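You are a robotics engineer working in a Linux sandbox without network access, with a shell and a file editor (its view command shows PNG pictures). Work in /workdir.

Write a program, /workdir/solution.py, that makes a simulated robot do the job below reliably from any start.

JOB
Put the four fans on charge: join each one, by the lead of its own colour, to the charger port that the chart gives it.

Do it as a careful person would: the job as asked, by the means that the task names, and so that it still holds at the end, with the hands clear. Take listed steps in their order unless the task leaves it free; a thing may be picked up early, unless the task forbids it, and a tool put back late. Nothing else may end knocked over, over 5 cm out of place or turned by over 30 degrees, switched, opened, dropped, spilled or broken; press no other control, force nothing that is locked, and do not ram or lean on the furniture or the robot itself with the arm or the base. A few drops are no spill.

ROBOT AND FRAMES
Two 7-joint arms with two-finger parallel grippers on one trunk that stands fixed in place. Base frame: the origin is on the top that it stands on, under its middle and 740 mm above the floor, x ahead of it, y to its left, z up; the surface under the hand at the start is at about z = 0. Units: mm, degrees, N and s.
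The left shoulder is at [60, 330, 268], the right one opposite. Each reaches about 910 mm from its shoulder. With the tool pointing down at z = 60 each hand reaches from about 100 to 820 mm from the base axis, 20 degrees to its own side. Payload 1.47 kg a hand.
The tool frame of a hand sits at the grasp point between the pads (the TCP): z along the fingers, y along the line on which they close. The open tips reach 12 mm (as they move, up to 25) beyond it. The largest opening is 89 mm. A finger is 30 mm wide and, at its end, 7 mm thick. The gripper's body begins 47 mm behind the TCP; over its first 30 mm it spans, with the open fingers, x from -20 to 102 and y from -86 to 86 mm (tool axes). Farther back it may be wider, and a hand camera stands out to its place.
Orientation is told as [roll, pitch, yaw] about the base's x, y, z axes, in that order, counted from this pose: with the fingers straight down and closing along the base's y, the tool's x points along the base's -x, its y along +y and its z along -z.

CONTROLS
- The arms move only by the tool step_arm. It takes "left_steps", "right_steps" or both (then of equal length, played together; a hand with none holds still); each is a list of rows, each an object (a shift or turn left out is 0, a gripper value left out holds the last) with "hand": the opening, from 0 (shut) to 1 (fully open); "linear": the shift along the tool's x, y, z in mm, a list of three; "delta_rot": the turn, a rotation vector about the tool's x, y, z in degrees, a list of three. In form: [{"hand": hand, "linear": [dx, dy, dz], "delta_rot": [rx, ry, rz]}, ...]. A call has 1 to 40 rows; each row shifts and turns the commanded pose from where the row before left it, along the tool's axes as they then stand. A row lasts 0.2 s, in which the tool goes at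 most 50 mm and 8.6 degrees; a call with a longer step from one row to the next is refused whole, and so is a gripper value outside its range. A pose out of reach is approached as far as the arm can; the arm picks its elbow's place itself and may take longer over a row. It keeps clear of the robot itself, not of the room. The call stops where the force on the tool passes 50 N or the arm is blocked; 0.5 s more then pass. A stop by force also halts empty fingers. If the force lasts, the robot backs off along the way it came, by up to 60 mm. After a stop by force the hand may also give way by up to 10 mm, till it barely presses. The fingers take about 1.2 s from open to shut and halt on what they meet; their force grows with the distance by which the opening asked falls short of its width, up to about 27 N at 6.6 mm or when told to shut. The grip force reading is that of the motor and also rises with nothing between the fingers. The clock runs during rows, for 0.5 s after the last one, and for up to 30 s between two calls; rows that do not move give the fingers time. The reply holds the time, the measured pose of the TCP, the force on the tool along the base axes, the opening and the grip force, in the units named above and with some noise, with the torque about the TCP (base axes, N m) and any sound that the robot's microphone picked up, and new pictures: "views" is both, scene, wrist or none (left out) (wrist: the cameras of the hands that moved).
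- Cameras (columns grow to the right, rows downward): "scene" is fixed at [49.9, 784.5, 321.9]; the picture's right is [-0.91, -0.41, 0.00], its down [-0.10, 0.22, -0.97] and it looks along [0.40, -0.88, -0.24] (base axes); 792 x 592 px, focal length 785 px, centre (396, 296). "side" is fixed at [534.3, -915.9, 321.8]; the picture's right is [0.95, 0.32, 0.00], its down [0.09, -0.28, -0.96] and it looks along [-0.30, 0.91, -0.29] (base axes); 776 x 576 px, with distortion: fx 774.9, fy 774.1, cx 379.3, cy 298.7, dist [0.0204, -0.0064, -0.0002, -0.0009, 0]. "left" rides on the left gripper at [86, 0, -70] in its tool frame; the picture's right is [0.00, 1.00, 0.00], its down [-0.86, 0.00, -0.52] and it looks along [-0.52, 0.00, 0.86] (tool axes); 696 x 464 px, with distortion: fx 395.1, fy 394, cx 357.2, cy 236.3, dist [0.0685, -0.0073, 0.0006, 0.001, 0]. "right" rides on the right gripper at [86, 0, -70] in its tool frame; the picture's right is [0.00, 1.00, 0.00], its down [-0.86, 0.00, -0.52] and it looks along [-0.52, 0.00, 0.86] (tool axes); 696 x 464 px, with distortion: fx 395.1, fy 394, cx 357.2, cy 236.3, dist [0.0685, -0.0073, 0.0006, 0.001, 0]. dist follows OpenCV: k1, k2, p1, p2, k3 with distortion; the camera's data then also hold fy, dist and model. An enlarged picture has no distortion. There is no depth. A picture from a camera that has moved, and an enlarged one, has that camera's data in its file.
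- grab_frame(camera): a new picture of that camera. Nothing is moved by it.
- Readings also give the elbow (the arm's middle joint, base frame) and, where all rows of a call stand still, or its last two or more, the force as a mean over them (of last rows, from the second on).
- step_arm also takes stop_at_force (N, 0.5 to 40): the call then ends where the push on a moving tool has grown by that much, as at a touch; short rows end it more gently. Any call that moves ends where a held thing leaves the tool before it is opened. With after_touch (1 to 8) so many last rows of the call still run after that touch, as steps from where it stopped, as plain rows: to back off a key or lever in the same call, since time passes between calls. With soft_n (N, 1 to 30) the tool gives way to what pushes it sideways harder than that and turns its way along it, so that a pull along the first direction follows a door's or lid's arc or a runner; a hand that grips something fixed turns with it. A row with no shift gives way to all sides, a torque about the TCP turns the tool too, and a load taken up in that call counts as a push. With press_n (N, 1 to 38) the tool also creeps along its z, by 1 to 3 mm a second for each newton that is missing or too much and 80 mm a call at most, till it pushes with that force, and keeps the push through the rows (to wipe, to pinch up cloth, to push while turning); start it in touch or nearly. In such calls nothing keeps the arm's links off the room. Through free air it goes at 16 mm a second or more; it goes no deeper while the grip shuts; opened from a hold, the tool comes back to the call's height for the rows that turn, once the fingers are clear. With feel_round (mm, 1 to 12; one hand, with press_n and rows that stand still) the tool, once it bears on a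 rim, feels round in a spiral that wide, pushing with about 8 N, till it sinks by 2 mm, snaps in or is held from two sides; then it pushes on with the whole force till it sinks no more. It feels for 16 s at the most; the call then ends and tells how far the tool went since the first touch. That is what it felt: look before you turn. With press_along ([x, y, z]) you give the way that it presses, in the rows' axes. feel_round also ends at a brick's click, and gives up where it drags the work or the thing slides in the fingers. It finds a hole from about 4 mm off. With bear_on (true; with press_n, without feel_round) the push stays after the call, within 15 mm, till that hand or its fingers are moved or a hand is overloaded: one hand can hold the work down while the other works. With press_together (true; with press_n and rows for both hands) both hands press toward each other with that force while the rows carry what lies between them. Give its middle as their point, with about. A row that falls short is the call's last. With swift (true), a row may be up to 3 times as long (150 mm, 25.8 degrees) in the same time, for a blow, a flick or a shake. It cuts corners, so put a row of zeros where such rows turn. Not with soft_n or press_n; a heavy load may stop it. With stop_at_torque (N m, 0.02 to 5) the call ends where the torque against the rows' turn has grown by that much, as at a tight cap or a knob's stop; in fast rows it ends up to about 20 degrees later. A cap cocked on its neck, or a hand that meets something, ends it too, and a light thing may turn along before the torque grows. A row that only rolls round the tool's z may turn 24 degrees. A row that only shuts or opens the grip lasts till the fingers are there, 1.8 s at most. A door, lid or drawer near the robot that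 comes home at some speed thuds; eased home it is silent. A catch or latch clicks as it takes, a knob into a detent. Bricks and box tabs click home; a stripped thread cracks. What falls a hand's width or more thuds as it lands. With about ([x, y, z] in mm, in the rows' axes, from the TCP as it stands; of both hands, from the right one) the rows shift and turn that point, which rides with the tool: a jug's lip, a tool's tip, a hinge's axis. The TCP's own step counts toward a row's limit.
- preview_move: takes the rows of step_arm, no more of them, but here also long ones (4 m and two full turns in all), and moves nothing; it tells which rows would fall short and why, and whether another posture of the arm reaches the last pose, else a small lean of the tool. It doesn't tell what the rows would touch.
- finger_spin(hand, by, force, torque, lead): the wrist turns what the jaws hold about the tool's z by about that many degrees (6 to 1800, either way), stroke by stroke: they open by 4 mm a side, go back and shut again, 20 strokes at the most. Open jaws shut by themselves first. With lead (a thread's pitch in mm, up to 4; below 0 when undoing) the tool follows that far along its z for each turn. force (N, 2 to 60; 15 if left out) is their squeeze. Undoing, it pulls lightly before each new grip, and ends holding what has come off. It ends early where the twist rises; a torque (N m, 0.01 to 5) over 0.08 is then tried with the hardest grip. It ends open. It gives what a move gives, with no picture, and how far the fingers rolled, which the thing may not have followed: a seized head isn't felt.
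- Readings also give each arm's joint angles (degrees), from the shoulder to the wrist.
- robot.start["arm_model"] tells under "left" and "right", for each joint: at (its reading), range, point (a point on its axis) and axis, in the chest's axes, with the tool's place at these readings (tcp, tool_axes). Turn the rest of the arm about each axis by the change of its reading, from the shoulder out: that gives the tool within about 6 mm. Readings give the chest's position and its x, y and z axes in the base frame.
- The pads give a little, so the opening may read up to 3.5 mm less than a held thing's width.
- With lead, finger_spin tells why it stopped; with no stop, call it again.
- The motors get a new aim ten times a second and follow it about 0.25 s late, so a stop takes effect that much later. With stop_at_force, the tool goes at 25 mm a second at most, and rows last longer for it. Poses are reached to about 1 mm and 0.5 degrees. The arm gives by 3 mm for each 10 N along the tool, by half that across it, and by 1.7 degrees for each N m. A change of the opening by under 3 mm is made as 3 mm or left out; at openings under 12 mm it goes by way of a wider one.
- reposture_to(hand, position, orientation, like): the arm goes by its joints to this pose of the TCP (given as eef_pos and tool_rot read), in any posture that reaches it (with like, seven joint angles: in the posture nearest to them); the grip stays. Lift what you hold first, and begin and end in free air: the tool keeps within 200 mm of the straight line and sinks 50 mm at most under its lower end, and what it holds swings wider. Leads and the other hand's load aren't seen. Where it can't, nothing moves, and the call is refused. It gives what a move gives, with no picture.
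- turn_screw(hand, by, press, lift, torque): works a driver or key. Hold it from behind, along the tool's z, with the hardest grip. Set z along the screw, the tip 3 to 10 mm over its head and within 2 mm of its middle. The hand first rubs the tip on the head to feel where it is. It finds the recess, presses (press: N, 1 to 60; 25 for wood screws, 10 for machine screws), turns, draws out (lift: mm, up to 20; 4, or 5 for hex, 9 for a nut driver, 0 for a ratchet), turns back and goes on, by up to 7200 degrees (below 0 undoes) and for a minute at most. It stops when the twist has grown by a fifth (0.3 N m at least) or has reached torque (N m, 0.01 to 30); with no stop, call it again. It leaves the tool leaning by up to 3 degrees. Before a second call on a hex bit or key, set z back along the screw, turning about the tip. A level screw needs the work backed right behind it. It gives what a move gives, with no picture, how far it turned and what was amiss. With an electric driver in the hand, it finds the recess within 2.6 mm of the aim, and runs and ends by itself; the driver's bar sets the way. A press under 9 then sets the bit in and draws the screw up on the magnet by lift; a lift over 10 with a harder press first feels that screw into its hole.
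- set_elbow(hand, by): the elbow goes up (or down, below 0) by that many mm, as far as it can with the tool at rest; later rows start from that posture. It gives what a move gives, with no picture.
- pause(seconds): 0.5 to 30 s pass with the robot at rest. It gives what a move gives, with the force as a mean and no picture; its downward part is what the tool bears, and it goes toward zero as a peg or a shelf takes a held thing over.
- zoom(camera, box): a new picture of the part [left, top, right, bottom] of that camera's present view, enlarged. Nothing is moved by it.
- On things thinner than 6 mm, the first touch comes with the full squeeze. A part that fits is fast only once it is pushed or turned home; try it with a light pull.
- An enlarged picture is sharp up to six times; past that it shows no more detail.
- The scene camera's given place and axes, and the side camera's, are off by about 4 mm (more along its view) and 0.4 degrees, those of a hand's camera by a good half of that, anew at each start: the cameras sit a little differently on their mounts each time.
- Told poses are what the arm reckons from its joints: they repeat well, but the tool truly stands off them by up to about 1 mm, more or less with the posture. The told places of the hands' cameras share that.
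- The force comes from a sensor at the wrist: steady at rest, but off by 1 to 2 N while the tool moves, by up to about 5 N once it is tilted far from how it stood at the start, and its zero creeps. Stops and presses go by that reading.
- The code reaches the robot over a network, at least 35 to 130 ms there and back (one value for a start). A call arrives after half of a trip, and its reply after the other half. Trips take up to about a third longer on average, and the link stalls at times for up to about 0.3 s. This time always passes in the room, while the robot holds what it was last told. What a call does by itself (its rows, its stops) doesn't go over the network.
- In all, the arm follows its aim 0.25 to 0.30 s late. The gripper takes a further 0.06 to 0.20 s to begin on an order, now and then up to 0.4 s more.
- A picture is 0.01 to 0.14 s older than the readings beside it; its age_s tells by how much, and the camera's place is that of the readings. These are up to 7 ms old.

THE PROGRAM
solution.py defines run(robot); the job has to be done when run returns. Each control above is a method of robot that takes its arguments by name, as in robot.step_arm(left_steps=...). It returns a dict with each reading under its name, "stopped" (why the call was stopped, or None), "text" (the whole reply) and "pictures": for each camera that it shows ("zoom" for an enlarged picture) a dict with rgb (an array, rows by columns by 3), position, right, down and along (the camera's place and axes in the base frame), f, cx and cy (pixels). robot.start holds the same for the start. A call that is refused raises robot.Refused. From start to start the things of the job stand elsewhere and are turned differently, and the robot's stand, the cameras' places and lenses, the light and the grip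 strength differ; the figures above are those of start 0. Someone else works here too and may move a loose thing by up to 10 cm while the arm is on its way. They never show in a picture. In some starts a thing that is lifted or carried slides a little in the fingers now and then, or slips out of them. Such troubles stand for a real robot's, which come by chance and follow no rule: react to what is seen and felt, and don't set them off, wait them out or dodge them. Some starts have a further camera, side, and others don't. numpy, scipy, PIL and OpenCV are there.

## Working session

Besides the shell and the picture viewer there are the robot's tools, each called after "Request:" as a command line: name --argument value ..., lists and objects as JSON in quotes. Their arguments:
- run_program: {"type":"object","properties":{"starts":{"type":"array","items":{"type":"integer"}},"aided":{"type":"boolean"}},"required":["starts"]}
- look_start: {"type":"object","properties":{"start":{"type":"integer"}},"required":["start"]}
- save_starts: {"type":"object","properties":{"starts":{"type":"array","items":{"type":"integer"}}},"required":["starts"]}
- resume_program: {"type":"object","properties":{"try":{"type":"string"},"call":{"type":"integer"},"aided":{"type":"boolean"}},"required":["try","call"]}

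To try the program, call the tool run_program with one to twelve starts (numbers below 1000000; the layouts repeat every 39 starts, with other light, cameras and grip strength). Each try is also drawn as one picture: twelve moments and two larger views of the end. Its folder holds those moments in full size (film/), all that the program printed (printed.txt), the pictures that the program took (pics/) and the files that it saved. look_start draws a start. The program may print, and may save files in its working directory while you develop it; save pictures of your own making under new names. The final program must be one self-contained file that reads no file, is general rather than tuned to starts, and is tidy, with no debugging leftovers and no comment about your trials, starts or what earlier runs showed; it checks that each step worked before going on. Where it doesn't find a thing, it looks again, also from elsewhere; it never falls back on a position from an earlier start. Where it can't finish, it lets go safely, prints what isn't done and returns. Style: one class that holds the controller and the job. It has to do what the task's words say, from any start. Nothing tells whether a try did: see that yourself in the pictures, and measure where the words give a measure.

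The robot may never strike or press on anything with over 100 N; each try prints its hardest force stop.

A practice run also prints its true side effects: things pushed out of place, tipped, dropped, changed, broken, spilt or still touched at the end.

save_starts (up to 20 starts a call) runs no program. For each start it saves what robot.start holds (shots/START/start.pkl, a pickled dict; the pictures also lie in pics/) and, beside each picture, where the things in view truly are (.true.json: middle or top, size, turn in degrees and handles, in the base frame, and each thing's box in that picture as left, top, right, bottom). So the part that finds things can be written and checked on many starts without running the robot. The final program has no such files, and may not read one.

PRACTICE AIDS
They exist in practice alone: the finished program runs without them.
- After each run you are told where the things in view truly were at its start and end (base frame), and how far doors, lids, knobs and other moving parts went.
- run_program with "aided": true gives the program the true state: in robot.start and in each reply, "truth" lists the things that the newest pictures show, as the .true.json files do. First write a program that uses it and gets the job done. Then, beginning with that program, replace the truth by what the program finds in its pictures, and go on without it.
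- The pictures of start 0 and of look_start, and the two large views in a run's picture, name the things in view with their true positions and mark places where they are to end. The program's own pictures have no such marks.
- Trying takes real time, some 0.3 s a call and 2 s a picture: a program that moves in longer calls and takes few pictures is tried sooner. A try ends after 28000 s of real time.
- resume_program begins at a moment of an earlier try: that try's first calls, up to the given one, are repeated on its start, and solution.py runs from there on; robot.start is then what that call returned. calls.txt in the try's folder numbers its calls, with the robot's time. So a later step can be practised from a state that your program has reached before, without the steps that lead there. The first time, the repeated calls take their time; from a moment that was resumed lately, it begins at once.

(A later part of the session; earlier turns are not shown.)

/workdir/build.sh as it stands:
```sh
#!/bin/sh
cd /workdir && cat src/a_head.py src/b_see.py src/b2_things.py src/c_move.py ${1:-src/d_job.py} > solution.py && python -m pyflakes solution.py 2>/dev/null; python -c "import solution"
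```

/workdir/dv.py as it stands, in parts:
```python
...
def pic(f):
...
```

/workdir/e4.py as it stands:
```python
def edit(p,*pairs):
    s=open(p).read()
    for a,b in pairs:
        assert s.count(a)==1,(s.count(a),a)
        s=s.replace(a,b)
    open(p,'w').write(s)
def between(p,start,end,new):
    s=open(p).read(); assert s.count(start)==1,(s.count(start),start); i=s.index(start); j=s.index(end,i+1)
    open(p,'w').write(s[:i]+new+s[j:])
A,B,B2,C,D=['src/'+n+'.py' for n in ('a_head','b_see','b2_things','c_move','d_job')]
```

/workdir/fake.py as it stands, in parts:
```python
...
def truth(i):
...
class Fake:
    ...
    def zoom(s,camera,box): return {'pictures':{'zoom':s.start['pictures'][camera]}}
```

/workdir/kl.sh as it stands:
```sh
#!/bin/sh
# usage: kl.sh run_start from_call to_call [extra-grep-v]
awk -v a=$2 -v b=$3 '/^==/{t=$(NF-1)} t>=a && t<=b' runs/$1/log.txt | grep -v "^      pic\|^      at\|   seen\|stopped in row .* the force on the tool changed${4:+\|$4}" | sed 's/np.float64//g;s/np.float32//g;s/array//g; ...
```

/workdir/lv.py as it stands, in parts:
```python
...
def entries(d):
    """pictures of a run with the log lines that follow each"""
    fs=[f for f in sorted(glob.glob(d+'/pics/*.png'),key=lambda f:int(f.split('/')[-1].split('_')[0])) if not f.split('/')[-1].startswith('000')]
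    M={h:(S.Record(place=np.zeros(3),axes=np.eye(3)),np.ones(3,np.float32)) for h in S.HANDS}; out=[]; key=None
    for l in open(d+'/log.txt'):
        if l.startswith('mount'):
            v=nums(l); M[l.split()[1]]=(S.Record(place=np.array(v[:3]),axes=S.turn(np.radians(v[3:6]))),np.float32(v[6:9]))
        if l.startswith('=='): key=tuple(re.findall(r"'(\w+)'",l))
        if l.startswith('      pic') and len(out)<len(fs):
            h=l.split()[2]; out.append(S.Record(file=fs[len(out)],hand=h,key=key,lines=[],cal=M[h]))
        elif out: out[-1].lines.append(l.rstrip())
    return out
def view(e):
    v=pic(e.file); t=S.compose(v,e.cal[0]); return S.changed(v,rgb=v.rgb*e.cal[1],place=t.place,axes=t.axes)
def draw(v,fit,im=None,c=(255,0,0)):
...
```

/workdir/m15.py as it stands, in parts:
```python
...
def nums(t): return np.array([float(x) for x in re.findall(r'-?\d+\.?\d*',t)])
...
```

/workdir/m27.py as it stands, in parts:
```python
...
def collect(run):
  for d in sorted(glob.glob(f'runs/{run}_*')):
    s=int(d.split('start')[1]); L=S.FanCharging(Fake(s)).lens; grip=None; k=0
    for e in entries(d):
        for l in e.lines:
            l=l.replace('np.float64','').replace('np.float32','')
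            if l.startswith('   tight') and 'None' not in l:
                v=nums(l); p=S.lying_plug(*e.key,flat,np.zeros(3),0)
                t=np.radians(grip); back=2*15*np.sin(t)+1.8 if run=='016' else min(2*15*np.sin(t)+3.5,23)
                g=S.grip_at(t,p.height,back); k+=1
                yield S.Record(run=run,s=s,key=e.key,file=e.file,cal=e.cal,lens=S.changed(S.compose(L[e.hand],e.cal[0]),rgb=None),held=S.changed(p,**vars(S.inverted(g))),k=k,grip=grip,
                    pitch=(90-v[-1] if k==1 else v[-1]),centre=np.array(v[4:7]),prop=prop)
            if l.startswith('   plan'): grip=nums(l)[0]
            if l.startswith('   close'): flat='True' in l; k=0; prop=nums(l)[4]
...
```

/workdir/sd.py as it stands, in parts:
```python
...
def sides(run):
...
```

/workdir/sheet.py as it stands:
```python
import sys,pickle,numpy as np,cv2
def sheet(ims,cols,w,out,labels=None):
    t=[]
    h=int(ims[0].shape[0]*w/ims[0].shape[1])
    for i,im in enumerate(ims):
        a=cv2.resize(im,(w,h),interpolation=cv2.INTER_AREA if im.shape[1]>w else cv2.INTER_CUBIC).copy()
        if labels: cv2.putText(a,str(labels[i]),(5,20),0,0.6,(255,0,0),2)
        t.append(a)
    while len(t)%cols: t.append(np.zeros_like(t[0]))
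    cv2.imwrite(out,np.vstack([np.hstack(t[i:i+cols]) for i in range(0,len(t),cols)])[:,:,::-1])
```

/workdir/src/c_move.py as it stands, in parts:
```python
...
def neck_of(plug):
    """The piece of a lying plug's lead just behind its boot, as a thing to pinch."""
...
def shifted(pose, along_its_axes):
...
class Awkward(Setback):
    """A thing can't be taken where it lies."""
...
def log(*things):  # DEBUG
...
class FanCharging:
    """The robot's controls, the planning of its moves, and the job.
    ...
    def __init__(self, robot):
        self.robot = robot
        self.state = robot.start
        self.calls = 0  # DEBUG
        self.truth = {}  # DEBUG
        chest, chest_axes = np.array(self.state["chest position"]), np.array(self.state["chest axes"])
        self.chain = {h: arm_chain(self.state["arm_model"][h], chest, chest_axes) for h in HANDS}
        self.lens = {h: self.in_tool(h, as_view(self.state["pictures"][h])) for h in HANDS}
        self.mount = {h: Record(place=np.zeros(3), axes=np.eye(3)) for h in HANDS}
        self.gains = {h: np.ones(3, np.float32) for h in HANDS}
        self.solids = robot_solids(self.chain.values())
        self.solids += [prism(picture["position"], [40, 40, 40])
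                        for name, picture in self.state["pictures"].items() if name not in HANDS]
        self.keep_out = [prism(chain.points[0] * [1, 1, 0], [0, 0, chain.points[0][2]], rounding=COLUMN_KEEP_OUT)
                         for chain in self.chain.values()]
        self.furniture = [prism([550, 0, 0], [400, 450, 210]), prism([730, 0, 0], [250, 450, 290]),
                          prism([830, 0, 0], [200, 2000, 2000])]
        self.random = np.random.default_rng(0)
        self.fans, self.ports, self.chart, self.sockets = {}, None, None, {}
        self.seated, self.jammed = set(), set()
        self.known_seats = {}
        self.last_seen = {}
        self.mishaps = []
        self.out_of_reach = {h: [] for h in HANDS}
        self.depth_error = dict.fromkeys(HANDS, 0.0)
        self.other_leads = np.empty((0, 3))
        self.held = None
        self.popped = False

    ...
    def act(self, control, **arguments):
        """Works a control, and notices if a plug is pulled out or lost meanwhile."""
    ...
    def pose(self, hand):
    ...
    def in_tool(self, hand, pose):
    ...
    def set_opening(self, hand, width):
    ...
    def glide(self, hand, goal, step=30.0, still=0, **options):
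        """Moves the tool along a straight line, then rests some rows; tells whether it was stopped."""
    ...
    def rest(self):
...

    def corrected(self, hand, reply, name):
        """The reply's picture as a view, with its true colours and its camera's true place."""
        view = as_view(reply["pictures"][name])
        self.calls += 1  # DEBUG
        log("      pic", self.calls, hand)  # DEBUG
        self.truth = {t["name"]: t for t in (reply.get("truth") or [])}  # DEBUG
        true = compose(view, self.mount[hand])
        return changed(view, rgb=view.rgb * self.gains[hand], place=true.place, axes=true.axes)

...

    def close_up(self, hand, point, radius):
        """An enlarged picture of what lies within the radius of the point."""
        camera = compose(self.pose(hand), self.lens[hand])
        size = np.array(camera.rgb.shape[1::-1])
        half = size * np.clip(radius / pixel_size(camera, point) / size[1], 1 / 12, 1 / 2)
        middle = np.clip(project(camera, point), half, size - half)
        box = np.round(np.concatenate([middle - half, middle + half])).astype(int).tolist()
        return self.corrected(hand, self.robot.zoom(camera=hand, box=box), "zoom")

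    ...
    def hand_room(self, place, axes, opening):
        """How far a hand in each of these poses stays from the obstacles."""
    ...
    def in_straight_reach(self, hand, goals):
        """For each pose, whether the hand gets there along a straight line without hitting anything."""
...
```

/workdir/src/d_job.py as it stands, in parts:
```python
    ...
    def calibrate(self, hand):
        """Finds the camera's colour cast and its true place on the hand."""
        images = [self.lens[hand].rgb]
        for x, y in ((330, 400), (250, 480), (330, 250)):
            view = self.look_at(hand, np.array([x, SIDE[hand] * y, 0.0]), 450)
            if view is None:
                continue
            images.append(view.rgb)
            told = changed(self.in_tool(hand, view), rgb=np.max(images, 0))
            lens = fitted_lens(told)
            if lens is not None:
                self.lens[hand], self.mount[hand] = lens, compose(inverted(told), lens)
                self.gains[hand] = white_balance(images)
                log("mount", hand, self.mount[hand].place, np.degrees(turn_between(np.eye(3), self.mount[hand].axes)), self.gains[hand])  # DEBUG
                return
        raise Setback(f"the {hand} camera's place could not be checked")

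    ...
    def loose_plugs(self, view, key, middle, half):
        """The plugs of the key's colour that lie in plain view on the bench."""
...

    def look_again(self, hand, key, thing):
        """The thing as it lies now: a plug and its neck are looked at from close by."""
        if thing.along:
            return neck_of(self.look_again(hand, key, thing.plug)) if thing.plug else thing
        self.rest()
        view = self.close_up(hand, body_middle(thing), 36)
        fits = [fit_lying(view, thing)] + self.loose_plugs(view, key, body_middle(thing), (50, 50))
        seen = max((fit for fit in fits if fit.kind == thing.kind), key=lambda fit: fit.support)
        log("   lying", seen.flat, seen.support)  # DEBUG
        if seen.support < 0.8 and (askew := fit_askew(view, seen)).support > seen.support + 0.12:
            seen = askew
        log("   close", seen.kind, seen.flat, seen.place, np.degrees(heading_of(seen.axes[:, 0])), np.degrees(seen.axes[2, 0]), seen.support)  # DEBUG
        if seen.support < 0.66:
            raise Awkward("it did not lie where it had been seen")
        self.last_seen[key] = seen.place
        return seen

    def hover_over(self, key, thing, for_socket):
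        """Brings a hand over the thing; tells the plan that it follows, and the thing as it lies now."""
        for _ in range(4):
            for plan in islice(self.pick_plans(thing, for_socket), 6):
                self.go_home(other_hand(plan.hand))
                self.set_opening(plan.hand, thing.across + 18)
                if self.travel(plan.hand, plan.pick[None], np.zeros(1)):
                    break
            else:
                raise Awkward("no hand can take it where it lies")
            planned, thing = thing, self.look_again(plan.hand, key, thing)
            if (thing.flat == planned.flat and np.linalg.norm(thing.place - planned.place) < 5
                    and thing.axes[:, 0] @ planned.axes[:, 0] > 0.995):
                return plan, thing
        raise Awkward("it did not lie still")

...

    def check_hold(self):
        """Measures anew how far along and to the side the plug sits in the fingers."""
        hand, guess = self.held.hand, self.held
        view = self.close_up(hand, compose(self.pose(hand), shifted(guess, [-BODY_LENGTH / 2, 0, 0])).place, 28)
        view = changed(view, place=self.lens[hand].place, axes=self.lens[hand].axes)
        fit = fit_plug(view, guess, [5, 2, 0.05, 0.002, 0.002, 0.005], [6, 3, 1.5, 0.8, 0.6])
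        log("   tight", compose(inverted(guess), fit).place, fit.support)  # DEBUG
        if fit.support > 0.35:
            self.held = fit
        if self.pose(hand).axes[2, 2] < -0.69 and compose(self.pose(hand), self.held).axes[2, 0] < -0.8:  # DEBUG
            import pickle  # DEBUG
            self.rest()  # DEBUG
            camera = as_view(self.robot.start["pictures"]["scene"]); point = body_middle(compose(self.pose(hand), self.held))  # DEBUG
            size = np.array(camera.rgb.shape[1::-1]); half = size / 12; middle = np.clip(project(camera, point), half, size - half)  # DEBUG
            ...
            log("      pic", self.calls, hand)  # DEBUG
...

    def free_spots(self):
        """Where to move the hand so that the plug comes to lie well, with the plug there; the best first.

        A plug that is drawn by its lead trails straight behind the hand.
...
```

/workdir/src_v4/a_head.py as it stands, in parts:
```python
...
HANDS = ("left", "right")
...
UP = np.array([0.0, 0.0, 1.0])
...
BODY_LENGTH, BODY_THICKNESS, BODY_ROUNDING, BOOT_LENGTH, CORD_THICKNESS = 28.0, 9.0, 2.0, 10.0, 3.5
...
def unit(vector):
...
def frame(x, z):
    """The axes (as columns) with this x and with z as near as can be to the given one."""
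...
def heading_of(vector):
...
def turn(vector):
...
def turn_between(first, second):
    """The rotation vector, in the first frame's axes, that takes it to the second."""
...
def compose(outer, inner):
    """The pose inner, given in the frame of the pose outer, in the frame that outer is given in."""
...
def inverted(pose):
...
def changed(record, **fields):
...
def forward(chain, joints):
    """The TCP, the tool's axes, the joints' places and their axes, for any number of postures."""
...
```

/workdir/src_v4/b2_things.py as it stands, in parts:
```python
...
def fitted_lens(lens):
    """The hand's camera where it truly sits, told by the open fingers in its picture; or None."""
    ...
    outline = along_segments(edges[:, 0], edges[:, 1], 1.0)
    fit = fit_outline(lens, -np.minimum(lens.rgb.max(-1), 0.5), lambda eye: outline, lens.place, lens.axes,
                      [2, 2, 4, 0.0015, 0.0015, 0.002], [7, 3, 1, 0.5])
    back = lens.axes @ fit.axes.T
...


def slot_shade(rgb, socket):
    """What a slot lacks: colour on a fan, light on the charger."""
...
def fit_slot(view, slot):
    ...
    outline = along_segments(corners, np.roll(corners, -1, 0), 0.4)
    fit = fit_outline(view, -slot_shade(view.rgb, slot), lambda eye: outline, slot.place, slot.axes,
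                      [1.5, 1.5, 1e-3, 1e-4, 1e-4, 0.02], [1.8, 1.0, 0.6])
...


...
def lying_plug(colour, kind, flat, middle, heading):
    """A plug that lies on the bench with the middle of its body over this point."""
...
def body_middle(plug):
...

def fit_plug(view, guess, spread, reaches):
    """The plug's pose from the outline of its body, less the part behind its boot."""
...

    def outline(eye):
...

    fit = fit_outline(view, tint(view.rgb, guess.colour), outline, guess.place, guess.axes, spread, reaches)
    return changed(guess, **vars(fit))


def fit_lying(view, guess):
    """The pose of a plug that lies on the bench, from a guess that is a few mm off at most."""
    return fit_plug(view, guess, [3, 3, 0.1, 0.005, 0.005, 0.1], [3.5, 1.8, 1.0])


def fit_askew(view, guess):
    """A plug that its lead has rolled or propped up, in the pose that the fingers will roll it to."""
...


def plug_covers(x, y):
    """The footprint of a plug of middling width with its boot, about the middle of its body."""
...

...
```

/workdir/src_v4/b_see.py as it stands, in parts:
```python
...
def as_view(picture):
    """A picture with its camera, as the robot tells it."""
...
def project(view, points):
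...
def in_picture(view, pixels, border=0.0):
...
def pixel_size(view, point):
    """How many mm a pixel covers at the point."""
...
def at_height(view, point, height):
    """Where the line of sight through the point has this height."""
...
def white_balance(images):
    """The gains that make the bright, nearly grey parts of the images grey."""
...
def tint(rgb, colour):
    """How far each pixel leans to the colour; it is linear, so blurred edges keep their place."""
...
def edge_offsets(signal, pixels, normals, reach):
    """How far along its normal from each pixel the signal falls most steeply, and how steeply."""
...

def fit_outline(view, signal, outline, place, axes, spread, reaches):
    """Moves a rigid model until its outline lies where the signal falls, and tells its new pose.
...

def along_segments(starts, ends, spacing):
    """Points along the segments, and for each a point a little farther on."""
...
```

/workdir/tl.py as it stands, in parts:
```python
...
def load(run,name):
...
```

```bash
cd /workdir; cat > a_.py <<'E'
from sd import *
import lv
from fake import Fake
for s in (18,6,1):
    R=[r for r in sides('018') if r.s==s]; E=[e for e in lv.entries(f'runs/018_start{s}')]
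    idx=[i for i,e in enumerate(E) if json.load(open(e.file[:-4]+'.json'))['f']>3500 and abs(json.load(open(e.file[:-4]+'.json'))['position'][1])>690]
    L=S.FanCharging(Fake(s)).lens
    print(s,{h:L[h].place for h in L})
    for r,i in zip(R,idx):
        out=[]
        for k in (i-1,i-2):
            raw=pic(E[k].file); t=S.compose(S.inverted(r.tool),raw)
            out+=[t.place,np.degrees(S.turn_between(L[r.held.hand].axes,t.axes))]
        print(r.held.key,r.held.hand,*out,'lens',r.view.place)
E
python a_.py
```

```text
18 {'left': array([ 85. ,  -0.6, -70.6]), 'right': array([ 86.4,   0.7, -70.2])}
('pink', 'small') left [ 86.27   0.71 -70.75] [-0.    0.17  0.03] [ 85.44   2.03 -71.51] [ 0.1  -0.54 -0.18] lens [ 87.93   0.89 -72.58]
('pink', 'large') left [ 86.01   0.87 -70.65] [0.02 0.08 0.06] [ 85.92   0.88 -70.6 ] [0.02 0.08 0.05] lens [ 87.93   0.89 -72.58]
('pink', 'large') right [ 86.14   0.43 -70.6 ] [0.05 0.1  0.07] [ 85.02  -0.22 -67.75] [-0.11  0.66  0.39] lens [ 85.64  -0.88 -70.39]
('pink', 'large') right [ 85.81   0.59 -70.72] [0.05 0.06 0.03] [ 86.24  -0.51 -70.71] [-0.12  0.15  0.48] lens [ 85.64  -0.88 -70.39]
6 {'left': array([ 85.5,  -0.9, -70.2]), 'right': array([ 85.78,   0.6 , -70.25])}
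('pink', 'small') left [ 85.81   0.63 -70.84] [-0.19 -0.04 -0.05] [ 85.59   0.14 -69.29] [-0.18 -0.07 -0.05] lens [ 87.62   0.22 -70.17]
('pink', 'large') left [ 85.8    0.48 -70.56] [-0.16  0.01 -0.  ] [ 86.03   1.47 -69.66] [-0.14  0.01 -0.02] lens [ 87.62   0.22 -70.17]
('yellow', 'small') right [ 85.8    0.43 -70.08] [-0.04 -0.05 -0.08] [ 84.98  -0.86 -69.9 ] [-0.03  0.4  -0.36] lens [ 86.22   2.15 -69.31]
('yellow', 'large') right [ 85.79   0.41 -70.51] [-0.05  0.04 -0.07] [ 85.36  -0.09 -70.23] [-0.05  0.03 -0.08] lens [ 86.22   2.15 -69.31]
('teal', 'small') left [ 85.66   0.78 -70.51] [-0.16  0.03 -0.05] [  67.58   25.07 -100.33] [-0.27  0.14 -0.8 ] lens [ 87.62   0.22 -70.17]
1 {'left': array([ 85.08,   0.55, -70.65]), 'right': array([ 86.1 ,  -0.12, -70.1 ])}
('pink', 'small') left [ 86.22  -0.56 -70.73] [ 0.11 -0.06 -0.17] [ 86.27  -0.56 -70.65] [ 0.11 -0.06 -0.17] lens [ 86.36  -1.47 -71.17]
('pink', 'large') left [ 86.18  -0.23 -70.96] [ 0.15 -0.1  -0.17] [ 85.56  -0.72 -69.52] [ 0.13 -0.1  -0.16] lens [ 86.36  -1.47 -71.17]
('teal', 'small') left [ 85.05   0.36 -70.14] [ 0.04  0.01 -0.04] [ 85.58  -0.35 -70.41] [ 0.49  0.54 -0.1 ] lens [ 86.36  -1.47 -71.17]
('teal', 'large') left [ 85.85  -0.46 -70.54] [ 0.12 -0.12 -0.17] [ 85.52  -1.87 -71.15] [0.36 0.68 0.12] lens [ 86.36  -1.47 -71.17]
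('yellow', 'small') right [ 86.01  -0.15 -70.53] [ 0.04 -0.13  0.03] [ 86.26  -1.34 -69.85] [-0.18  0.12  0.4 ] lens [ 87.66   0.06 -72.54]
('yellow', 'large') right [ 85.12   0.25 -70.06] [ 0.14 -0.16 -0.16] [ 85.78   1.45 -69.18] [ 0.13 -0.63  0.01] lens [ 87.66   0.06 -72.54]
('blue', 'small') right [ 85.7   -0.47 -70.26] [-0.02 -0.06  0.04] [ 85.8   -1.37 -69.63] [ 0.21 -0.28 -0.35] lens [ 87.66   0.06 -72.54]
```

```bash
cd /workdir; head -12 runs/018_start18/calls.txt | cut -c1-250; cat runs/018_start18/pics/201_zoom.json; cat fake.py
```

```text
1 2.5 s reposture_to
2 3.5 s reposture_to
3 5.4 s reposture_to
4 6.5 s reposture_to
5 7.6 s pause
6 7.7 s grab_frame
7 9.9 s reposture_to
8 10.8 s reposture_to
9 13.4 s reposture_to
10 14.5 s pause
11 14.6 s grab_frame
12 17.6 s reposture_to
{"position": [398.5, 105.2, 196.2], "right": [0.0021, -1.0, 0.0035], "down": [-0.5286, 0.0018, 0.8489], "along": [-0.8489, -0.0037, -0.5286], "f": 1947.4, "cx": 354.0, "cy": 932.3, "age_s": 0.08}import pickle,json,glob,numpy as np
from scipy.spatial.transform import Rotation
import solution as S
def truth(i):
    T={}
    for f in glob.glob(f'shots/{i}/pics/*.true.json'):
        for t in json.load(open(f))['things']: T[t['name']]=t
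    return T
class Fake:
    class Refused(Exception): pass
    def __init__(s,i):
        s.start=pickle.load(open(f'shots/{i}/start.pkl','rb')); s.start['truth']=list(truth(i).values()); s.st=dict(s.start)
    def reposture_to(s,hand,position,orientation,like):
        s.st=dict(s.st); s.st[hand+'_eef_pos']=position; s.st[hand+'_tool_rot']=orientation; s.st[hand+'_joint angles']=like; return s.st
    def pause(s,**k): return s.st
    def grab_frame(s,camera): return s.start
    def zoom(s,camera,box): return {'pictures':{'zoom':s.start['pictures'][camera]}}
```

```bash
cd /workdir; cat > /tmp/ed.py <<'E'
from e4 import *
between(B,'def fit_outline(','def along_segments(','''def fit_outline(views, signal_of, outline, place, axes, spread, reaches):
    """Moves a rigid model until its outline lies where the pictures' signal falls; tells its new pose.

    outline(eye) gives points of the outline as seen from the eye, each with a second point just
    beside it that has the model to its right; all in the model's frame. spread is how far the
    model may be off (three shifts, three turns) and the reaches (mm) narrow the search in turn.
    "support" is the share of the outline that has found an edge.
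    """
    def pixels_of(view, local, change):
        return project(view, place + (change[:3] + local @ turn(change[3:]).T) @ axes.T)

    def misfit_in(view, signal, start, reach):
        local, beside = outline(((view.place - place) @ axes - start[:3]) @ turn(start[3:]))
        size = pixel_size(view, place + local.mean(0) @ axes.T)
        pixels = pixels_of(view, local, start)
        normals = unit(pixels_of(view, beside, start) - pixels) @ [[0, -1], [1, 0]]
        offsets, strength = edge_offsets(signal, pixels, normals, max(reach / size, 1.5))
        seen = in_picture(view, pixels, 3) & (strength > max(0.2 * np.percentile(strength, 75), 0.002))
        targets, slack = pixels + offsets[:, None] * normals, max(reach / size / 4, 0.4)

        def misfit(change):
            misses = ((pixels_of(view, local, change) - targets) * normals).sum(1) / slack
            return np.where(seen, np.sign(misses) * np.sqrt(np.log1p(misses ** 2)), 2.0)
        return misfit

    signals = [cv2.GaussianBlur(signal_of(view.rgb), (0, 0), 0.7) for view in views]
    spread, change = np.array(spread, float), np.zeros(6)
    for reach in reaches:
        misfits = [misfit_in(view, signal, change, reach) for view, signal in zip(views, signals)]
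        solved = least_squares(lambda scaled: np.concatenate([misfit(scaled * spread) for misfit in misfits] + [scaled]),
                               change / spread, method="lm")
        change = solved.x * spread
    support = (np.abs(solved.fun[:-6]) < 1.2).mean()
    return Record(place=place + axes @ change[:3], axes=axes @ turn(change[3:]), support=support)


''')
edit(B2,('''fit_outline(lens, -np.minimum(lens.rgb.max(-1), 0.5), lambda eye: outline, lens.place, lens.axes,
                      [2, 2, 4''','''fit_outline([lens], lambda rgb: -np.minimum(rgb.max(-1), 0.5), lambda eye: outline, lens.place, lens.axes,
                      [2, 2, 4'''),
('fit_outline(view, -slot_shade(view.rgb, slot), lambda','fit_outline([view], lambda rgb: -slot_shade(rgb, slot), lambda'),
('def fit_plug(view, guess,','def fit_plug(views, guess,'),
('fit_outline(view, tint(view.rgb, guess.colour), outline,','fit_outline(views, lambda rgb: tint(rgb, guess.colour), outline,'),
('return fit_plug(view, guess, [3, 3, 0.1','return fit_plug([view], guess, [3, 3, 0.1'))
between(B2,'def fit_askew(','def plug_covers(','''def fit_askew(views, guess):
    """A plug that its lead may have rolled or propped up, in the pose that the fingers will roll it to."""
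    fits = [fit_plug(views, changed(guess, axes=guess.axes @ turn([roll, 0, 0])), [3, 3, 3, 0.3, 0.15, 0.1], [3.5, 1.8, 1.0, 0.6])
            for roll in (0.0, -0.6, 0.6)]
    fit = max(fits, key=lambda fit: fit.support + 0.05 * (fit is fits[0]))
    way = fit.axes[:, 0] * [1, 1, abs(fit.axes[2, 0]) > 0.035]
    flat = guess.flat == (abs(fit.axes[2, 2]) > abs(fit.axes[2, 1]))
    plug = changed(lying_plug(guess.colour, guess.kind, flat, fit.place, 0.0), axes=frame(way, UP), support=fit.support)
    middle, resting = body_middle(fit), np.abs(plug.axes[2]) @ [BODY_LENGTH, 0, plug.height] / 2
    plug.raw = np.degrees(np.arcsin(fit.axes[2, :2])), middle[2] - resting  # DEBUG
    if middle[2] < resting + 2.5:
        middle = at_height(views[0], middle, resting)
    return changed(plug, place=middle + plug.axes[:, 0] * BODY_LENGTH / 2)


''')
edit(C,('''        self.mount = {h: Record(place=np.zeros(3), axes=np.eye(3)) for h in HANDS}
''',''))
between(C,'    def corrected(self','    def close_up(','''    def seen_by(self, hand, name):
        """The newest picture as a view, with its true colours and its camera's true place."""
        view, camera = as_view(self.state["pictures"][name]), compose(self.pose(hand), self.lens[hand])
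        log("      pic", self.calls, hand, "cam", camera.place.round(3).tolist(), camera.axes.round(6).tolist())  # DEBUG
        self.truth = {t["name"]: t for t in (self.state.get("truth") or [])}  # DEBUG
        return changed(view, rgb=view.rgb * self.gains[hand], place=camera.place, axes=camera.axes)

    def picture(self, hand):
        self.act("grab_frame", camera=hand)
        return self.seen_by(hand, hand)

''')
edit(C,('''        return self.corrected(hand, self.robot.zoom(camera=hand, box=box), "zoom")''','''        self.act("zoom", camera=hand, box=box)
        return self.seen_by(hand, "zoom")'''),('> 620:','> 1600:'))
edit(D,('''            told = changed(self.in_tool(hand, view), rgb=np.max(images, 0))
            lens = fitted_lens(told)
            if lens is not None:
                self.lens[hand], self.mount[hand] = lens, compose(inverted(told), lens)
                self.gains[hand] = white_balance(images)
                log("mount", hand, self.mount[hand].place, np.degrees(turn_between(np.eye(3), self.mount[hand].axes)), self.gains[hand])  # DEBUG
''','''            lens = fitted_lens(changed(self.lens[hand], rgb=np.max(images, 0)))
            if lens is not None:
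                self.lens[hand], self.gains[hand] = lens, white_balance(images)
                log("mount", hand, lens.place, np.degrees(turn_between(np.eye(3), lens.axes)), self.gains[hand])  # DEBUG
'''))
between(D,'    def look_again(','    def hover_over(','''    def side_view(self, hand, point):
        """A close picture of the point between the fingers from a little aside, if there is room; or None."""
        now = self.pose(hand)
        for aside in (40, -40, 25, -25):
            goal, opening = shifted(now, [0, aside, 0]), 1.45 * abs(aside) + 16
            room = self.hand_room(np.array([now.place, goal.place]), now.axes, opening)
            if room.min() > 0 and self.in_straight_reach(hand, [goal])[0]:
                before = self.opening(hand)
                self.set_opening(hand, opening)
                self.glide(hand, goal, step=20, still=2)
                view = self.close_up(hand, point, 36)
                self.glide(hand, now, step=20)
                self.set_opening(hand, before)
                return view
        return None

    def look_again(self, hand, key, thing):
        """The thing as it lies now: a plug and its neck are looked at from close by, and from two sides."""
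        if thing.along:
            return neck_of(self.look_again(hand, key, thing.plug)) if thing.plug else thing
        self.rest()
        view = self.close_up(hand, body_middle(thing), 36)
        fits = [fit_plug([view], thing, *LYING_FIT)] + self.loose_plugs(view, key, body_middle(thing), (50, 50))
        seen = max((fit for fit in fits if fit.kind == thing.kind), key=lambda fit: fit.support)
        log("   lying", seen.flat, seen.support, seen.place)  # DEBUG
        if seen.support > 0.4 and (aside := self.side_view(hand, body_middle(seen))):
            seen = fit_askew([view, aside], seen)
            t = self.truth.get(f"{seen.kind} {seen.colour} plug")  # DEBUG
            log("   stereo", *seen.raw, t and (90 - t["tilt"], t["centre"][2]))  # DEBUG
        log("   close", seen.kind, seen.flat, seen.place, np.degrees(heading_of(seen.axes[:, 0])), np.degrees(seen.axes[2, 0]), seen.support)  # DEBUG
        if seen.support < 0.6:
            raise Awkward("it did not lie where it had been seen")
        self.last_seen[key] = seen.place
        return seen

'''.replace('fit_plug([view], thing, *LYING_FIT)','fit_lying(view, thing)'))
between(D,'    def check_hold(self):','    def free_spots(self):','''    def check_hold(self):
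        """Measures anew how far along and to the side the plug sits in the fingers."""
        hand, guess = self.held.hand, self.held
        view = self.in_tool(hand, self.close_up(hand, body_middle(compose(self.pose(hand), guess)), 28))
        fit = fit_plug([view], guess, [5, 2, 0.05, 0.002, 0.002, 0.005], [6, 3, 1.5, 0.8, 0.6])
        t = self.truth.get(f"{guess.kind} {guess.colour} plug")  # DEBUG
        log("   tight", compose(inverted(guess), fit).place, fit.support, t and (compose(inverted(compose(self.pose(hand), fit)), Record(place=np.array(t["centre"]), axes=np.eye(3))).place, t["tilt"]))  # DEBUG
        if fit.support > 0.35:
            self.held = fit

''')
E
cat > ed.sh <<'E'
#!/bin/sh
cp /tmp/ed.py ed_.py && python ed_.py && ./build.sh
E
chmod +x ed.sh; ./ed.sh; python -c "import solution"; python - <<'E'
s=open('/workdir/lv.py').read()
s=s.replace("""            h=l.split()[2]; out.append(S.Record(file=fs[len(out)],hand=h,key=key,lines=[],cal=M[h]))""","""            h=l.split()[2]; out.append(S.Record(file=fs[len(out)],hand=h,key=key,lines=[],cal=M[h],cam=eval('('+l.split(' cam ')[1].replace('] [[','], [[')+')') if ' cam ' in l else None))""")
s=s.replace("""    v=pic(e.file); t=S.compose(v,e.cal[0]); return""","""    v=pic(e.file); t=S.Record(place=np.array(e.cam[0]),axes=np.array(e.cam[1])) if e.cam else S.compose(v,e.cal[0]); return""")
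open('/workdir/lv.py','w').write(s)
E
```

```text
(no output)
```

```bash
cd /workdir; python sm.py 017 | cut -c1-900; ./kl.sh 017_start10 0 2000 "feed\|   push \|slot" | grep -n "astray\|SETBACK\|refused\|==" | cut -c1-260 | head -60
```

```text
2: |ps@44 t..S |pl@158 tS |ys@253 t..S |yl@357 t....S |ts@473 tS |tl@561 tS |bs@639 tS |bl@712 tL |bl@774 tS
3: |ps@28 t.S |pl@116 tS |ts@190 tS |tl@258 t.S |ys@351 t...H.......L |ys@629 tH~~.H~~...H~~.HL |ys@1013 t..S |yl@1122 tS |bs@1196 tS |bl@1271 t..S
5: |ps@46 tS |pl@121 tS |ys@194 t.S |yl@279 taaaL |yl@352 tS |ts@453 tS |tl@527 tH~~.H~~.S |bs@754 tS |bl@826 tL |bl@885 tS
6: |ps@44 tS |pl@122 tS |ys@196 tS |yl@270 tHHH~~HH.H.H~~HHH~~HHHH..HL |yl@876 tHHHH.HH~~H~~...........L |yl@1402 tHHH.H~~
8: |ys@34 tS |yl@110 t.~~S |ts@225 t..S |tl@323 tS |ps@385 tS |pl@456 tS |bs@523 tS |bl@604 tS
10: |ps@37 tS |pl@138 tS |ys@246 tS |yl@320 taaaL |yl@396 tH..H....HH.L |yl@701 tL |yl@785 tL |ts@839 tS |tl@904 tS |bs@978 t....S |bl@1117 ttL |bl@1184 tS |yl@1248 t.~~.~~.
16: |ps@48 t.S |pl@145 tS |ts@218 t.~~S |tl@359 tS |ys@432 ataaaL |ys@566 ctL |ys@748 tS |yl@821 ctL |yl@888 taaL |yl@958 tttctL |yl@1097 t~~S |bs@1205 tS |bl@1269 tS
18: |ps@29 t.H~~.H~~.H~~...H.....H.L |ps@525 tH~~H~~.H~~HL |ps@846 tttcttL |ps@1004 ttL |pl@1090 t..S |ts@1198 tttL |ts@1290 tS |tl@1363 t..S |ys@1463 tS |yl@1542 t
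21: |ps@50 cttL |ps@153 tS |pl@220 ctL |pl@288 tS |ts@356 tS |tl@438 ctL |tl@494 tL |tl@554 tS |ys@621 tS |yl@694 tS |bs@758 tL |bs@814 t~~S |bl@939 tS
22: |ts@42 tS |tl@122 tS |ys@193 tS |yl@255 tL |yl@298 tS |bs@369 t.S |bl@460 tS |ps@530 tS |pl@610 tS
23: |ps@68 tS |pl@141 tS |ys@217 tH..S |yl@357 tS |ts@426 tL |ts@495 ctttL |ts@690 tttL |ts@766 tttL |tl@841 tttcttL |tl@977 tL |tl@1026 tS |bs@1084 tH~~H~~.H~~HL |bs@1453 tL
24: |ts@47 tS |tl@122 tS |ys@196 t..S |yl@296 t..S |bs@388 t...........L |bs@630 t.H~~.H~~...H~~.HL |bs@1009 tL |bs@1071 tctL |bl@1164 tS |ps@1231 c |ps@1334 tS |pl@1412 tL |pl@1468 tL |pl@1557 
7:== ('pink', 'small') 25 36.8 14.57
19:== ('pink', 'large') 88 137.8 28.6
31:== ('yellow', 'small') 165 246.3 41.4
43:== ('yellow', 'large') 214 320.0 47.6
50: refused left [ 195. -189. 170.] [ 92. 18. -0. 112. -52. 64. -59.] it found no way there; nothing moved
51: astray 115.04 time: 354.1 left_eef_pos: [196.9, -219.5, 280.9] left_tool_rot: [-5.0, -27.7, 9.5] left_force: [0.4, 0.0, -0.5] left_wrist_torque: [0.04, 0.04, 0.01] left_
52: refused left [ 195. -195. 240.] [ 91. 12. 1. 108. -47. 68. -62.] it found no way there; nothing moved
53: astray 56.29 time: 356.1 left_eef_pos: [196.3, -207.4, 295.1] left_tool_rot: [-9.7, -35.5, 11.5] left_force: [0.3, 0.1, -0.4] left_wrist_torque: [0.01, 0.03, -0.01] left
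54: refused left [ 195. -189. 170.] [ 91. 18. 0. 112. -52. 64. -59.] it found no way there; nothing moved
55: astray 126.54 time: 357.1 left_eef_pos: [196.2, -207.5, 295.2] left_tool_rot: [-9.7, -35.4, 11.5] left_force: [0.4, 0.2, -0.4] left_wrist_torque: [-0.01, 0.04, -0.02] le
56:SETBACK ('yellow', 'large') its socket could not be reached
60:== ('yellow', 'large') 250 396.1 70.0
80:SETBACK ('yellow', 'large') it did not find its way in
84:== ('yellow', 'large') 473 701.2 89.53
97:SETBACK ('yellow', 'large') no hand can take it where it lies
98:== ('yellow', 'large') 516 784.9 119.14
108:SETBACK ('yellow', 'large') no hand can take it where it lies
109:== ('teal', 'small') 542 838.8 136.85
121:== ('teal', 'large') 588 904.4 142.67
133:== ('blue', 'small') 638 978.5 147.37
149:== ('blue', 'large') 740 1117.4 153.44
163:SETBACK ('blue', 'large') something lay in the fingers' way
164:== ('blue', 'large') 775 1183.5 173.46
176:== ('yellow', 'large') 825 1247.5 176.76
```

```bash
cd /workdir; for s in 5 10 16 24; do echo "-- $s"; grep -h -B3 "astray" runs/017_start$s/log.txt | grep -v "^--\|pic" | sed 's/left_force.*left_joint/ left_joint/; s/  */ /g' | cut -c1-250 | head -14; done; grep -h "      at.*right" runs/017_start10/log.txt | awk '$4<356' | tail -1;  grep -h "      at.*right" runs/017_start5/log.txt | awk '$4<310' | tail -1
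```

```text
-- 5
 at 208 left 313.4 [ 207. -220. 281.] [ 81. 15. 5. 94. -31. 71. -74.] 2.0 [0.7 0.3 0.1]
 refused left [ 199. -188. 170.] [ 92. 18. -1. 112. -52. 64. -59.] it found no way there; nothing moved
 at 209 left 314.2 [ 199. -188. 170.] [ 92. 18. -1. 112. -52. 64. -59.] 20.0 [ 0.4 -0.5 0.3]
 astray 113.85 time: 314.2 left_eef_pos: [207.9, -219.3, 279.3] left_tool_rot: [-6.2, -27.4, 11.6] left_joint angles: [79.0, 14.4, 7.2, 94.8, -31.6, 70.9, -73.3] left_elbow: [76.9, 208.0, 539.0] left ha
 at 210 left 315.2 [ 205. -207. 295.] [ 84. 10. 5. 100. -40. 70. -68.] 3.0 [0.5 0.1 0. ]
 refused left [ 201. -195. 240.] [ 89. 12. 2. 108. -48. 68. -62.] it found no way there; nothing moved
 at 211 left 316.1 [ 201. -195. 240.] [ 89. 12. 2. 108. -48. 68. -62.] 7.0 [0.5 0. 0.4]
 astray 53.95 time: 316.1 left_eef_pos: [204.7, -207.1, 292.2] left_tool_rot: [-10.4, -35.6, 12.6] left_joint angles: [81.7, 10.2, 7.5, 100.9, -40.9, 70.2, -67.0] left_elbow: [68.2, 226.9, 547.1] left ha
 refused left [ 202. -198. 291.] [ 86. 8. 5. 105. -47. 70. -63.] it found no way there; nothing moved
 at 212 left 318.1 [ 202. -198. 291.] [ 86. 8. 5. 105. -47. 70. -63.] 6.0 [0.5 0. 0.3]
 astray 9.78 time: 318.1 left_eef_pos: [204.8, -207.0, 292.3] left_tool_rot: [-10.4, -35.6, 12.6] left_joint angles: [81.7, 10.2, 7.5, 100.9, -40.8, 70.2, -67.0] left_elbow: [68.2, 226.9, 547.1] right_e
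-- 10
 at 235 left 353.1 [ 197. -219. 281.] [ 81. 14. 6. 95. -31. 72. -74.] 3.0 [ 0.2 0.2 -0.5]
 refused left [ 195. -189. 170.] [ 92. 18. -0. 112. -52. 64. -59.] it found no way there; nothing moved
 at 236 left 354.1 [ 195. -189. 170.] [ 92. 18. -0. 112. -52. 64. -59.] 20.0 [ 0.4 0. -0.5]
 astray 115.04 time: 354.1 left_eef_pos: [196.9, -219.5, 280.9] left_tool_rot: [-5.0, -27.7, 9.5] left_joint angles: [79.0, 14.5, 8.7, 94.3, -31.8, 72.3, -74.1] left_elbow: [76.0, 207.0, 539.1] left han
 at 237 left 355.2 [ 196. -207. 297.] [ 85. 10. 5. 100. -40. 71. -68.] 4.0 [ 0.2 0.1 -0.7]
 refused left [ 195. -195. 240.] [ 91. 12. 1. 108. -47. 68. -62.] it found no way there; nothing moved
 at 238 left 356.1 [ 195. -195. 240.] [ 91. 12. 1. 108. -47. 68. -62.] 9.0 [ 0.3 0.1 -0.4]
 astray 56.29 time: 356.1 left_eef_pos: [196.3, -207.4, 295.1] left_tool_rot: [-9.7, -35.5, 11.5] left_joint angles: [81.4, 10.1, 8.8, 100.3, -40.5, 71.2, -67.6] left_elbow: [66.9, 226.9, 547.0] left 
 refused left [ 195. -189. 170.] [ 91. 18. 0. 112. -52. 64. -59.] it found no way there; nothing moved
 at 239 left 357.1 [ 195. -189. 170.] [ 91. 18. 0. 112. -52. 64. -59.] 11.0 [ 0.4 0.2 -0.4]
 astray 126.54 time: 357.1 left_eef_pos: [196.2, -207.5, 295.2] left_tool_rot: [-9.7, -35.4, 11.5] left_joint angles: [81.4, 10.1, 8.8, 100.3, -40.5, 71.2, -67.6] left_elbow: [66.9, 226.9, 547.0] left
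-- 16
 at 301 right 482.6 [ 46. -185. 207.] [ 6. -77. 54. 148. 32. 121. 116.] 18.0 [-0.5 0.1 0.1]
 refused right [ 7. -208. 98.] [-11. -84. 83. 158. 54. 133. 145.] it found no way there; nothing moved
 at 303 right 492.7 [ 7. -208. 98.] [-11. -84. 83. 158. 54. 133. 145.] 64.0 [-0.7 0.2 0. ]
 astray 62.99 time: 492.7 left_eef_pos: [300.0, 499.9, 350.0] left_tool_rot: [0.0, -0.1, 179.8] left_joint angles: [27.1, -51.0, -36.7, 126.4, -27.9, 97.5, -2.2] left_elbow: [-105.1, 450.1, 485.0] righ
 tight [0.82 0.31 0.01] 0.74 (array([-16.79, -0.74, 0.58]), 90)
 refused left [ 110. -166. 194.] [ 82. 2. -6. 124. 29. 49. -106.] it found no way there; nothing moved
 at 326 left 528.3 [ 110. -166. 194.] [ 82. 2. -6. 124. 29. 49. -106.] 41.0 [ 0.2 -0.4 -0.5]
 astray 114.6 time: 528.3 left_eef_pos: [24.3, -202.4, 128.2] left_tool_rot: [-4.0, 45.7, 25.5] left_joint angles: [81.8, 14.3, -0.1, 125.2, 69.9, 44.8, -125.6] left_elbow: [78.0, 207.8, 538.8] left 
 refused left [ 119. -162. 211.] [ 84. -0. -6. 123. 21. 50. -102.] it found no way there; nothing moved
 at 327 left 529.2 [ 119. -162. 211.] [ 84. -0. -6. 123. 21. 50. -102.] 49.0 [ 0.2 -0.5 -0.5]
 astray 132.59 time: 529.2 left_eef_pos: [24.3, -201.5, 127.9] left_tool_rot: [-3.9, 45.7, 25.5] left_joint angles: [81.7, 14.2, -0.1, 125.4, 69.9, 44.8, -125.7] left_elbow: [78.1, 209.0, 539.1] left 
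 refused left [ 120. -161. 211.] [ 83. -0. -6. 123. 21. 50. -102.] it found no way there; nothing moved
 at 328 left 530.3 [ 120. -161. 211.] [ 83. -0. -6. 123. 21. 50. -102.] 49.0 [ 0.1 -0.4 -0.5]
 astray 132.93 time: 530.3 left_eef_pos: [24.3, -201.5, 127.9] left_tool_rot: [-3.9, 45.7, 25.5] left_joint angles: [81.7, 14.2, -0.1, 125.4, 69.9, 44.8, -125.7] left_elbow: [78.1, 209.0, 539.1] left 
-- 24
      at 218 right 329.2 [ 300. -500.  350.] [ 23. -49. -35. 127. -26.  96. -95.] 1.0 [-0.5  0.   0.5]
      at 192 right 289.8 [ 300. -500.  350.] [ 18. -47. -33. 127. -23.  94. -98.] 0.0 [ 0.2 -0.1  0.2]
```

```bash
cd /workdir; cat > a_.py <<'E'
from dv import *
import re
from m15 import nums
def segd(a,b,p,d):
    t=np.linspace(0,1,101)[:,None]; q=a+t*(b-a)-p; q=q-np.outer(q@d,d); n=np.linalg.norm(q,axis=1); return n.min().round(),(a+t*(b-a))[n.argmin()].round()
for s,q in [(5,[79,14.4,7.2,94.8,-31.6,70.9,-73.3]),(5,[81.7,10.2,7.5,100.9,-40.9,70.2,-67]),(10,[79.0, 14.5, 8.7, 94.3, -31.8, 72.3, -74.1]),(16,[81.8,14.3,-0.1,125.2,69.9,44.8,-125.6]),(5,[92,18,-1,112,-52,64,-59]),(5,[86,8,5,105,-47,70,-63])]:
    j=S.FanCharging(Fake(s)); tcp,tool,P,A=S.forward(j.chain['left'],np.radians(q))
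    print(s,P[3].round(),P[5].round(),tcp.round(),'axis',segd(P[3],P[5],np.zeros(3),S.UP))
# all reached postures: forearm distance from base axis
D=[]
for d in glob.glob('runs/01[678]_*'):
    s=int(d.split('start')[1]); j=S.FanCharging(Fake(s))
    L=open(d+'/log.txt').read().split('\n')
    for i,l in enumerate(L):
        if l.startswith('      at'):
            v=nums(l); h=l.split()[2]; q=v[5:12]; dev=v[12]
            tcp,tool,P,A=S.forward(j.chain[h],np.radians(q)); r,at=segd(P[3],P[5],np.zeros(3),S.UP)
            D.append((r,at[2],'refused' in L[i-1],dev,s,h,tuple(q)))
D=sorted(set(D))
for x in D[:45]: print(x)
print([x[:6] for x in D[45:] if x[2]])
E
python a_.py | sed 's/np.float64//g'
```

```text
5 [ 77. 208. 539.] [ 100. -140.  500.] [ 209. -219.  279.] axis ((91.0), array([ 91.,   6., 516.]))
5 [ 68. 227. 547.] [  73. -120.  496.] [ 205. -207.  292.] axis ((71.0), array([ 71.,   1., 514.]))
10 [ 76. 207. 539.] [  90. -142.  503.] [ 197. -219.  281.] axis ((84.0), array([ 84.,   5., 518.]))
16 [ 78. 208. 539.] [118. -70. 329.] [  24. -203.  128.] axis ((107.0), array([106.,  16., 394.]))
5 [ 56. 190. 530.] [  51. -122.  369.] [ 200. -186.  168.] axis ((53.0), array([ 53.,  -1., 432.]))
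5 [ 62. 237. 551.] [  55. -108.  488.] [ 202. -199.  296.] axis ((58.0), array([ 58.,  -1., 508.]))
((20.0), (421.0), False, (2.0), 21, 'right', ((78.0), (11.0), (21.0), (121.0), (-53.0), (70.0), (-52.0)))
((47.0), (433.0), False, (6.0), 10, 'left', ((97.0), (18.0), (-6.0), (112.0), (-50.0), (63.0), (-60.0)))
((49.0), (433.0), True, (20.0), 10, 'left', ((92.0), (18.0), (-0.0), (112.0), (-52.0), (64.0), (-59.0)))
((49.0), (475.0), True, (9.0), 10, 'left', ((91.0), (12.0), (1.0), (108.0), (-47.0), (68.0), (-62.0)))
((53.0), (432.0), True, (20.0), 5, 'left', ((92.0), (18.0), (-1.0), (112.0), (-52.0), (64.0), (-59.0)))
((54.0), (433.0), True, (11.0), 10, 'left', ((91.0), (18.0), (0.0), (112.0), (-52.0), (64.0), (-59.0)))
((56.0), (476.0), True, (7.0), 5, 'left', ((89.0), (12.0), (2.0), (108.0), (-48.0), (68.0), (-62.0)))
((57.0), (407.0), True, (15.0), 16, 'left', ((101.0), (20.0), (-13.0), (117.0), (-39.0), (41.0), (104.0)))
((57.0), (407.0), True, (25.0), 16, 'left', ((101.0), (20.0), (-13.0), (117.0), (-39.0), (41.0), (104.0)))
((58.0), (505.0), False, (2.0), 23, 'right', ((49.0), (-8.0), (38.0), (120.0), (21.0), (76.0), (-110.0)))
((58.0), (508.0), True, (6.0), 5, 'left', ((86.0), (8.0), (5.0), (105.0), (-47.0), (70.0), (-63.0)))
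((63.0), (407.0), True, (14.0), 16, 'left', ((99.0), (20.0), (-12.0), (117.0), (-39.0), (42.0), (105.0)))
((63.0), (407.0), True, (23.0), 16, 'left', ((99.0), (20.0), (-12.0), (117.0), (-39.0), (42.0), (105.0)))
((64.0), (519.0), False, (4.0), 10, 'left', ((85.0), (10.0), (5.0), (100.0), (-40.0), (71.0), (-68.0)))
((67.0), (424.0), True, (18.0), 16, 'left', ((94.0), (13.0), (-6.0), (119.0), (-40.0), (46.0), (105.0)))
((69.0), (361.0), False, (1.0), 2, 'left', ((101.0), (77.0), (-122.0), (101.0), (50.0), (136.0), (135.0)))
((69.0), (511.0), False, (7.0), 21, 'right', ((74.0), (3.0), (15.0), (110.0), (-25.0), (64.0), (-66.0)))
((70.0), (391.0), False, (0.0), 2, 'left', ((105.0), (70.0), (-118.0), (102.0), (47.0), (130.0), (140.0)))
((70.0), (440.0), False, (3.0), 16, 'left', ((81.0), (9.0), (8.0), (119.0), (-44.0), (52.0), (108.0)))
((70.0), (519.0), False, (3.0), 5, 'left', ((84.0), (10.0), (5.0), (100.0), (-40.0), (70.0), (-68.0)))
((72.0), (405.0), True, (9.0), 16, 'left', ((88.0), (20.0), (0.0), (117.0), (-44.0), (44.0), (108.0)))
((72.0), (405.0), True, (12.0), 16, 'left', ((88.0), (20.0), (0.0), (117.0), (-44.0), (44.0), (108.0)))
((73.0), (466.0), False, (3.0), 16, 'left', ((69.0), (-18.0), (17.0), (136.0), (-31.0), (78.0), (102.0)))
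((73.0), (490.0), True, (22.0), 16, 'left', ((37.0), (31.0), (75.0), (100.0), (-56.0), (94.0), (-47.0)))
((75.0), (408.0), False, (0.0), 23, 'left', ((107.0), (66.0), (-116.0), (102.0), (45.0), (127.0), (143.0)))
((75.0), (462.0), False, (3.0), 16, 'left', ((71.0), (-17.0), (15.0), (136.0), (-31.0), (77.0), (103.0)))
((76.0), (390.0), False, (1.0), 23, 'left', ((101.0), (72.0), (-129.0), (165.0), (68.0), (123.0), (28.0)))
((78.0), (417.0), False, (0.0), 24, 'left', ((109.0), (64.0), (-116.0), (103.0), (44.0), (126.0), (144.0)))
((80.0), (403.0), True, (6.0), 16, 'left', ((81.0), (20.0), (7.0), (117.0), (-47.0), (45.0), (109.0)))
((81.0), (402.0), True, (7.0), 16, 'left', ((73.0), (21.0), (17.0), (116.0), (-51.0), (48.0), (111.0)))
((81.0), (402.0), True, (15.0), 16, 'left', ((73.0), (21.0), (17.0), (116.0), (-51.0), (48.0), (111.0)))
((82.0), (387.0), False, (0.0), 2, 'left', ((100.0), (71.0), (-118.0), (100.0), (48.0), (130.0), (136.0)))
((82.0), (421.0), False, (1.0), 3, 'right', ((109.0), (56.0), (-76.0), (131.0), (41.0), (116.0), (153.0)))
((83.0), (403.0), True, (7.0), 16, 'left', ((71.0), (21.0), (19.0), (116.0), (-51.0), (48.0), (112.0)))
((84.0), (334.0), False, (1.0), 18, 'right', ((93.0), (68.0), (-34.0), (59.0), (69.0), (22.0), (-45.0)))
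((85.0), (429.0), False, (0.0), 2, 'left', ((110.0), (61.0), (-114.0), (105.0), (41.0), (122.0), (145.0)))
((85.0), (518.0), False, (3.0), 10, 'left', ((81.0), (14.0), (6.0), (95.0), (-31.0), (72.0), (-74.0)))
((86.0), (410.0), False, (0.0), 1, 'left', ((103.0), (59.0), (-79.0), (136.0), (34.0), (111.0), (141.0)))
((87.0), (420.0), False, (0.0), 22, 'left', ((105.0), (57.0), (-80.0), (137.0), (49.0), (119.0), (157.0)))
((89.0), (349.0), False, (1.0), 2, 'left', ((95.0), (80.0), (-126.0), (105.0), (56.0), (142.0), (152.0)))
((89.0), (421.0), False, (7.0), 8, 'left', ((94.0), (10.0), (-10.0), (123.0), (-55.0), (57.0), (-60.0)))
((90.0), (516.0), False, (2.0), 5, 'left', ((81.0), (15.0), (5.0), (94.0), (-31.0), (71.0), (-74.0)))
((91.0), (379.0), False, (0.0), 11, 'right', ((98.0), (66.0), (-80.0), (136.0), (35.0), (112.0), (134.0)))
((91.0), (475.0), False, (2.0), 16, 'left', ((76.0), (-19.0), (8.0), (136.0), (-29.0), (77.0), (101.0)))
((92.0), (400.0), False, (1.0), 23, 'left', ((96.0), (71.0), (-137.0), (156.0), (50.0), (121.0), (43.0)))
[((95.0), (449.0), True, (18.0), 16, 'right'), ((98.0), (537.0), True, (15.0), 16, 'left'), ((106.0), (406.0), True, (42.0), 16, 'right'), ((114.0), (246.0), True, (10.0), 2, 'left'), ((119.0), (300.0), True, (64.0), 16, 'right'), ((127.0), (466.0), True, (49.0), 16, 'left'), ((133.0), (466.0), True, (49.0), 16, 'left'), ((137.0), (455.0), True, (41.0), 16, 'left'), ((156.0), (426.0), True, (63.0), 16, 'right'), ((184.0), (479.0), True, (12.0), 2, 'right'), ((193.0), (456.0), True, (2.0), 16, 'left'), ((240.0), (486.0), True, (7.0), 0, 'left'), ((272.0), (488.0), True, (9.0), 8, 'left'), ((278.0), (550.0), True, (5.0), 21, 'left'), ((279.0), (553.0), True, (1.0), 0, 'right'), ((287.0), (542.0), True, (0.0), 22, 'right'), ((310.0), (558.0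), True, (1.0), 22, 'right'), ((314.0), (463.0), True, (8.0), 16, 'left'), ((324.0), (504.0), True, (13.0), 1, 'right'), ((351.0), (562.0), True, (4.0), 21, 'left'), ((383.0), (551.0), True, (14.0), 23, 'left'), ((383.0), (561.0), True, (1.0), 23, 'left'), ((395.0), (535.0), True, (14.0), 23, 'left')]
```

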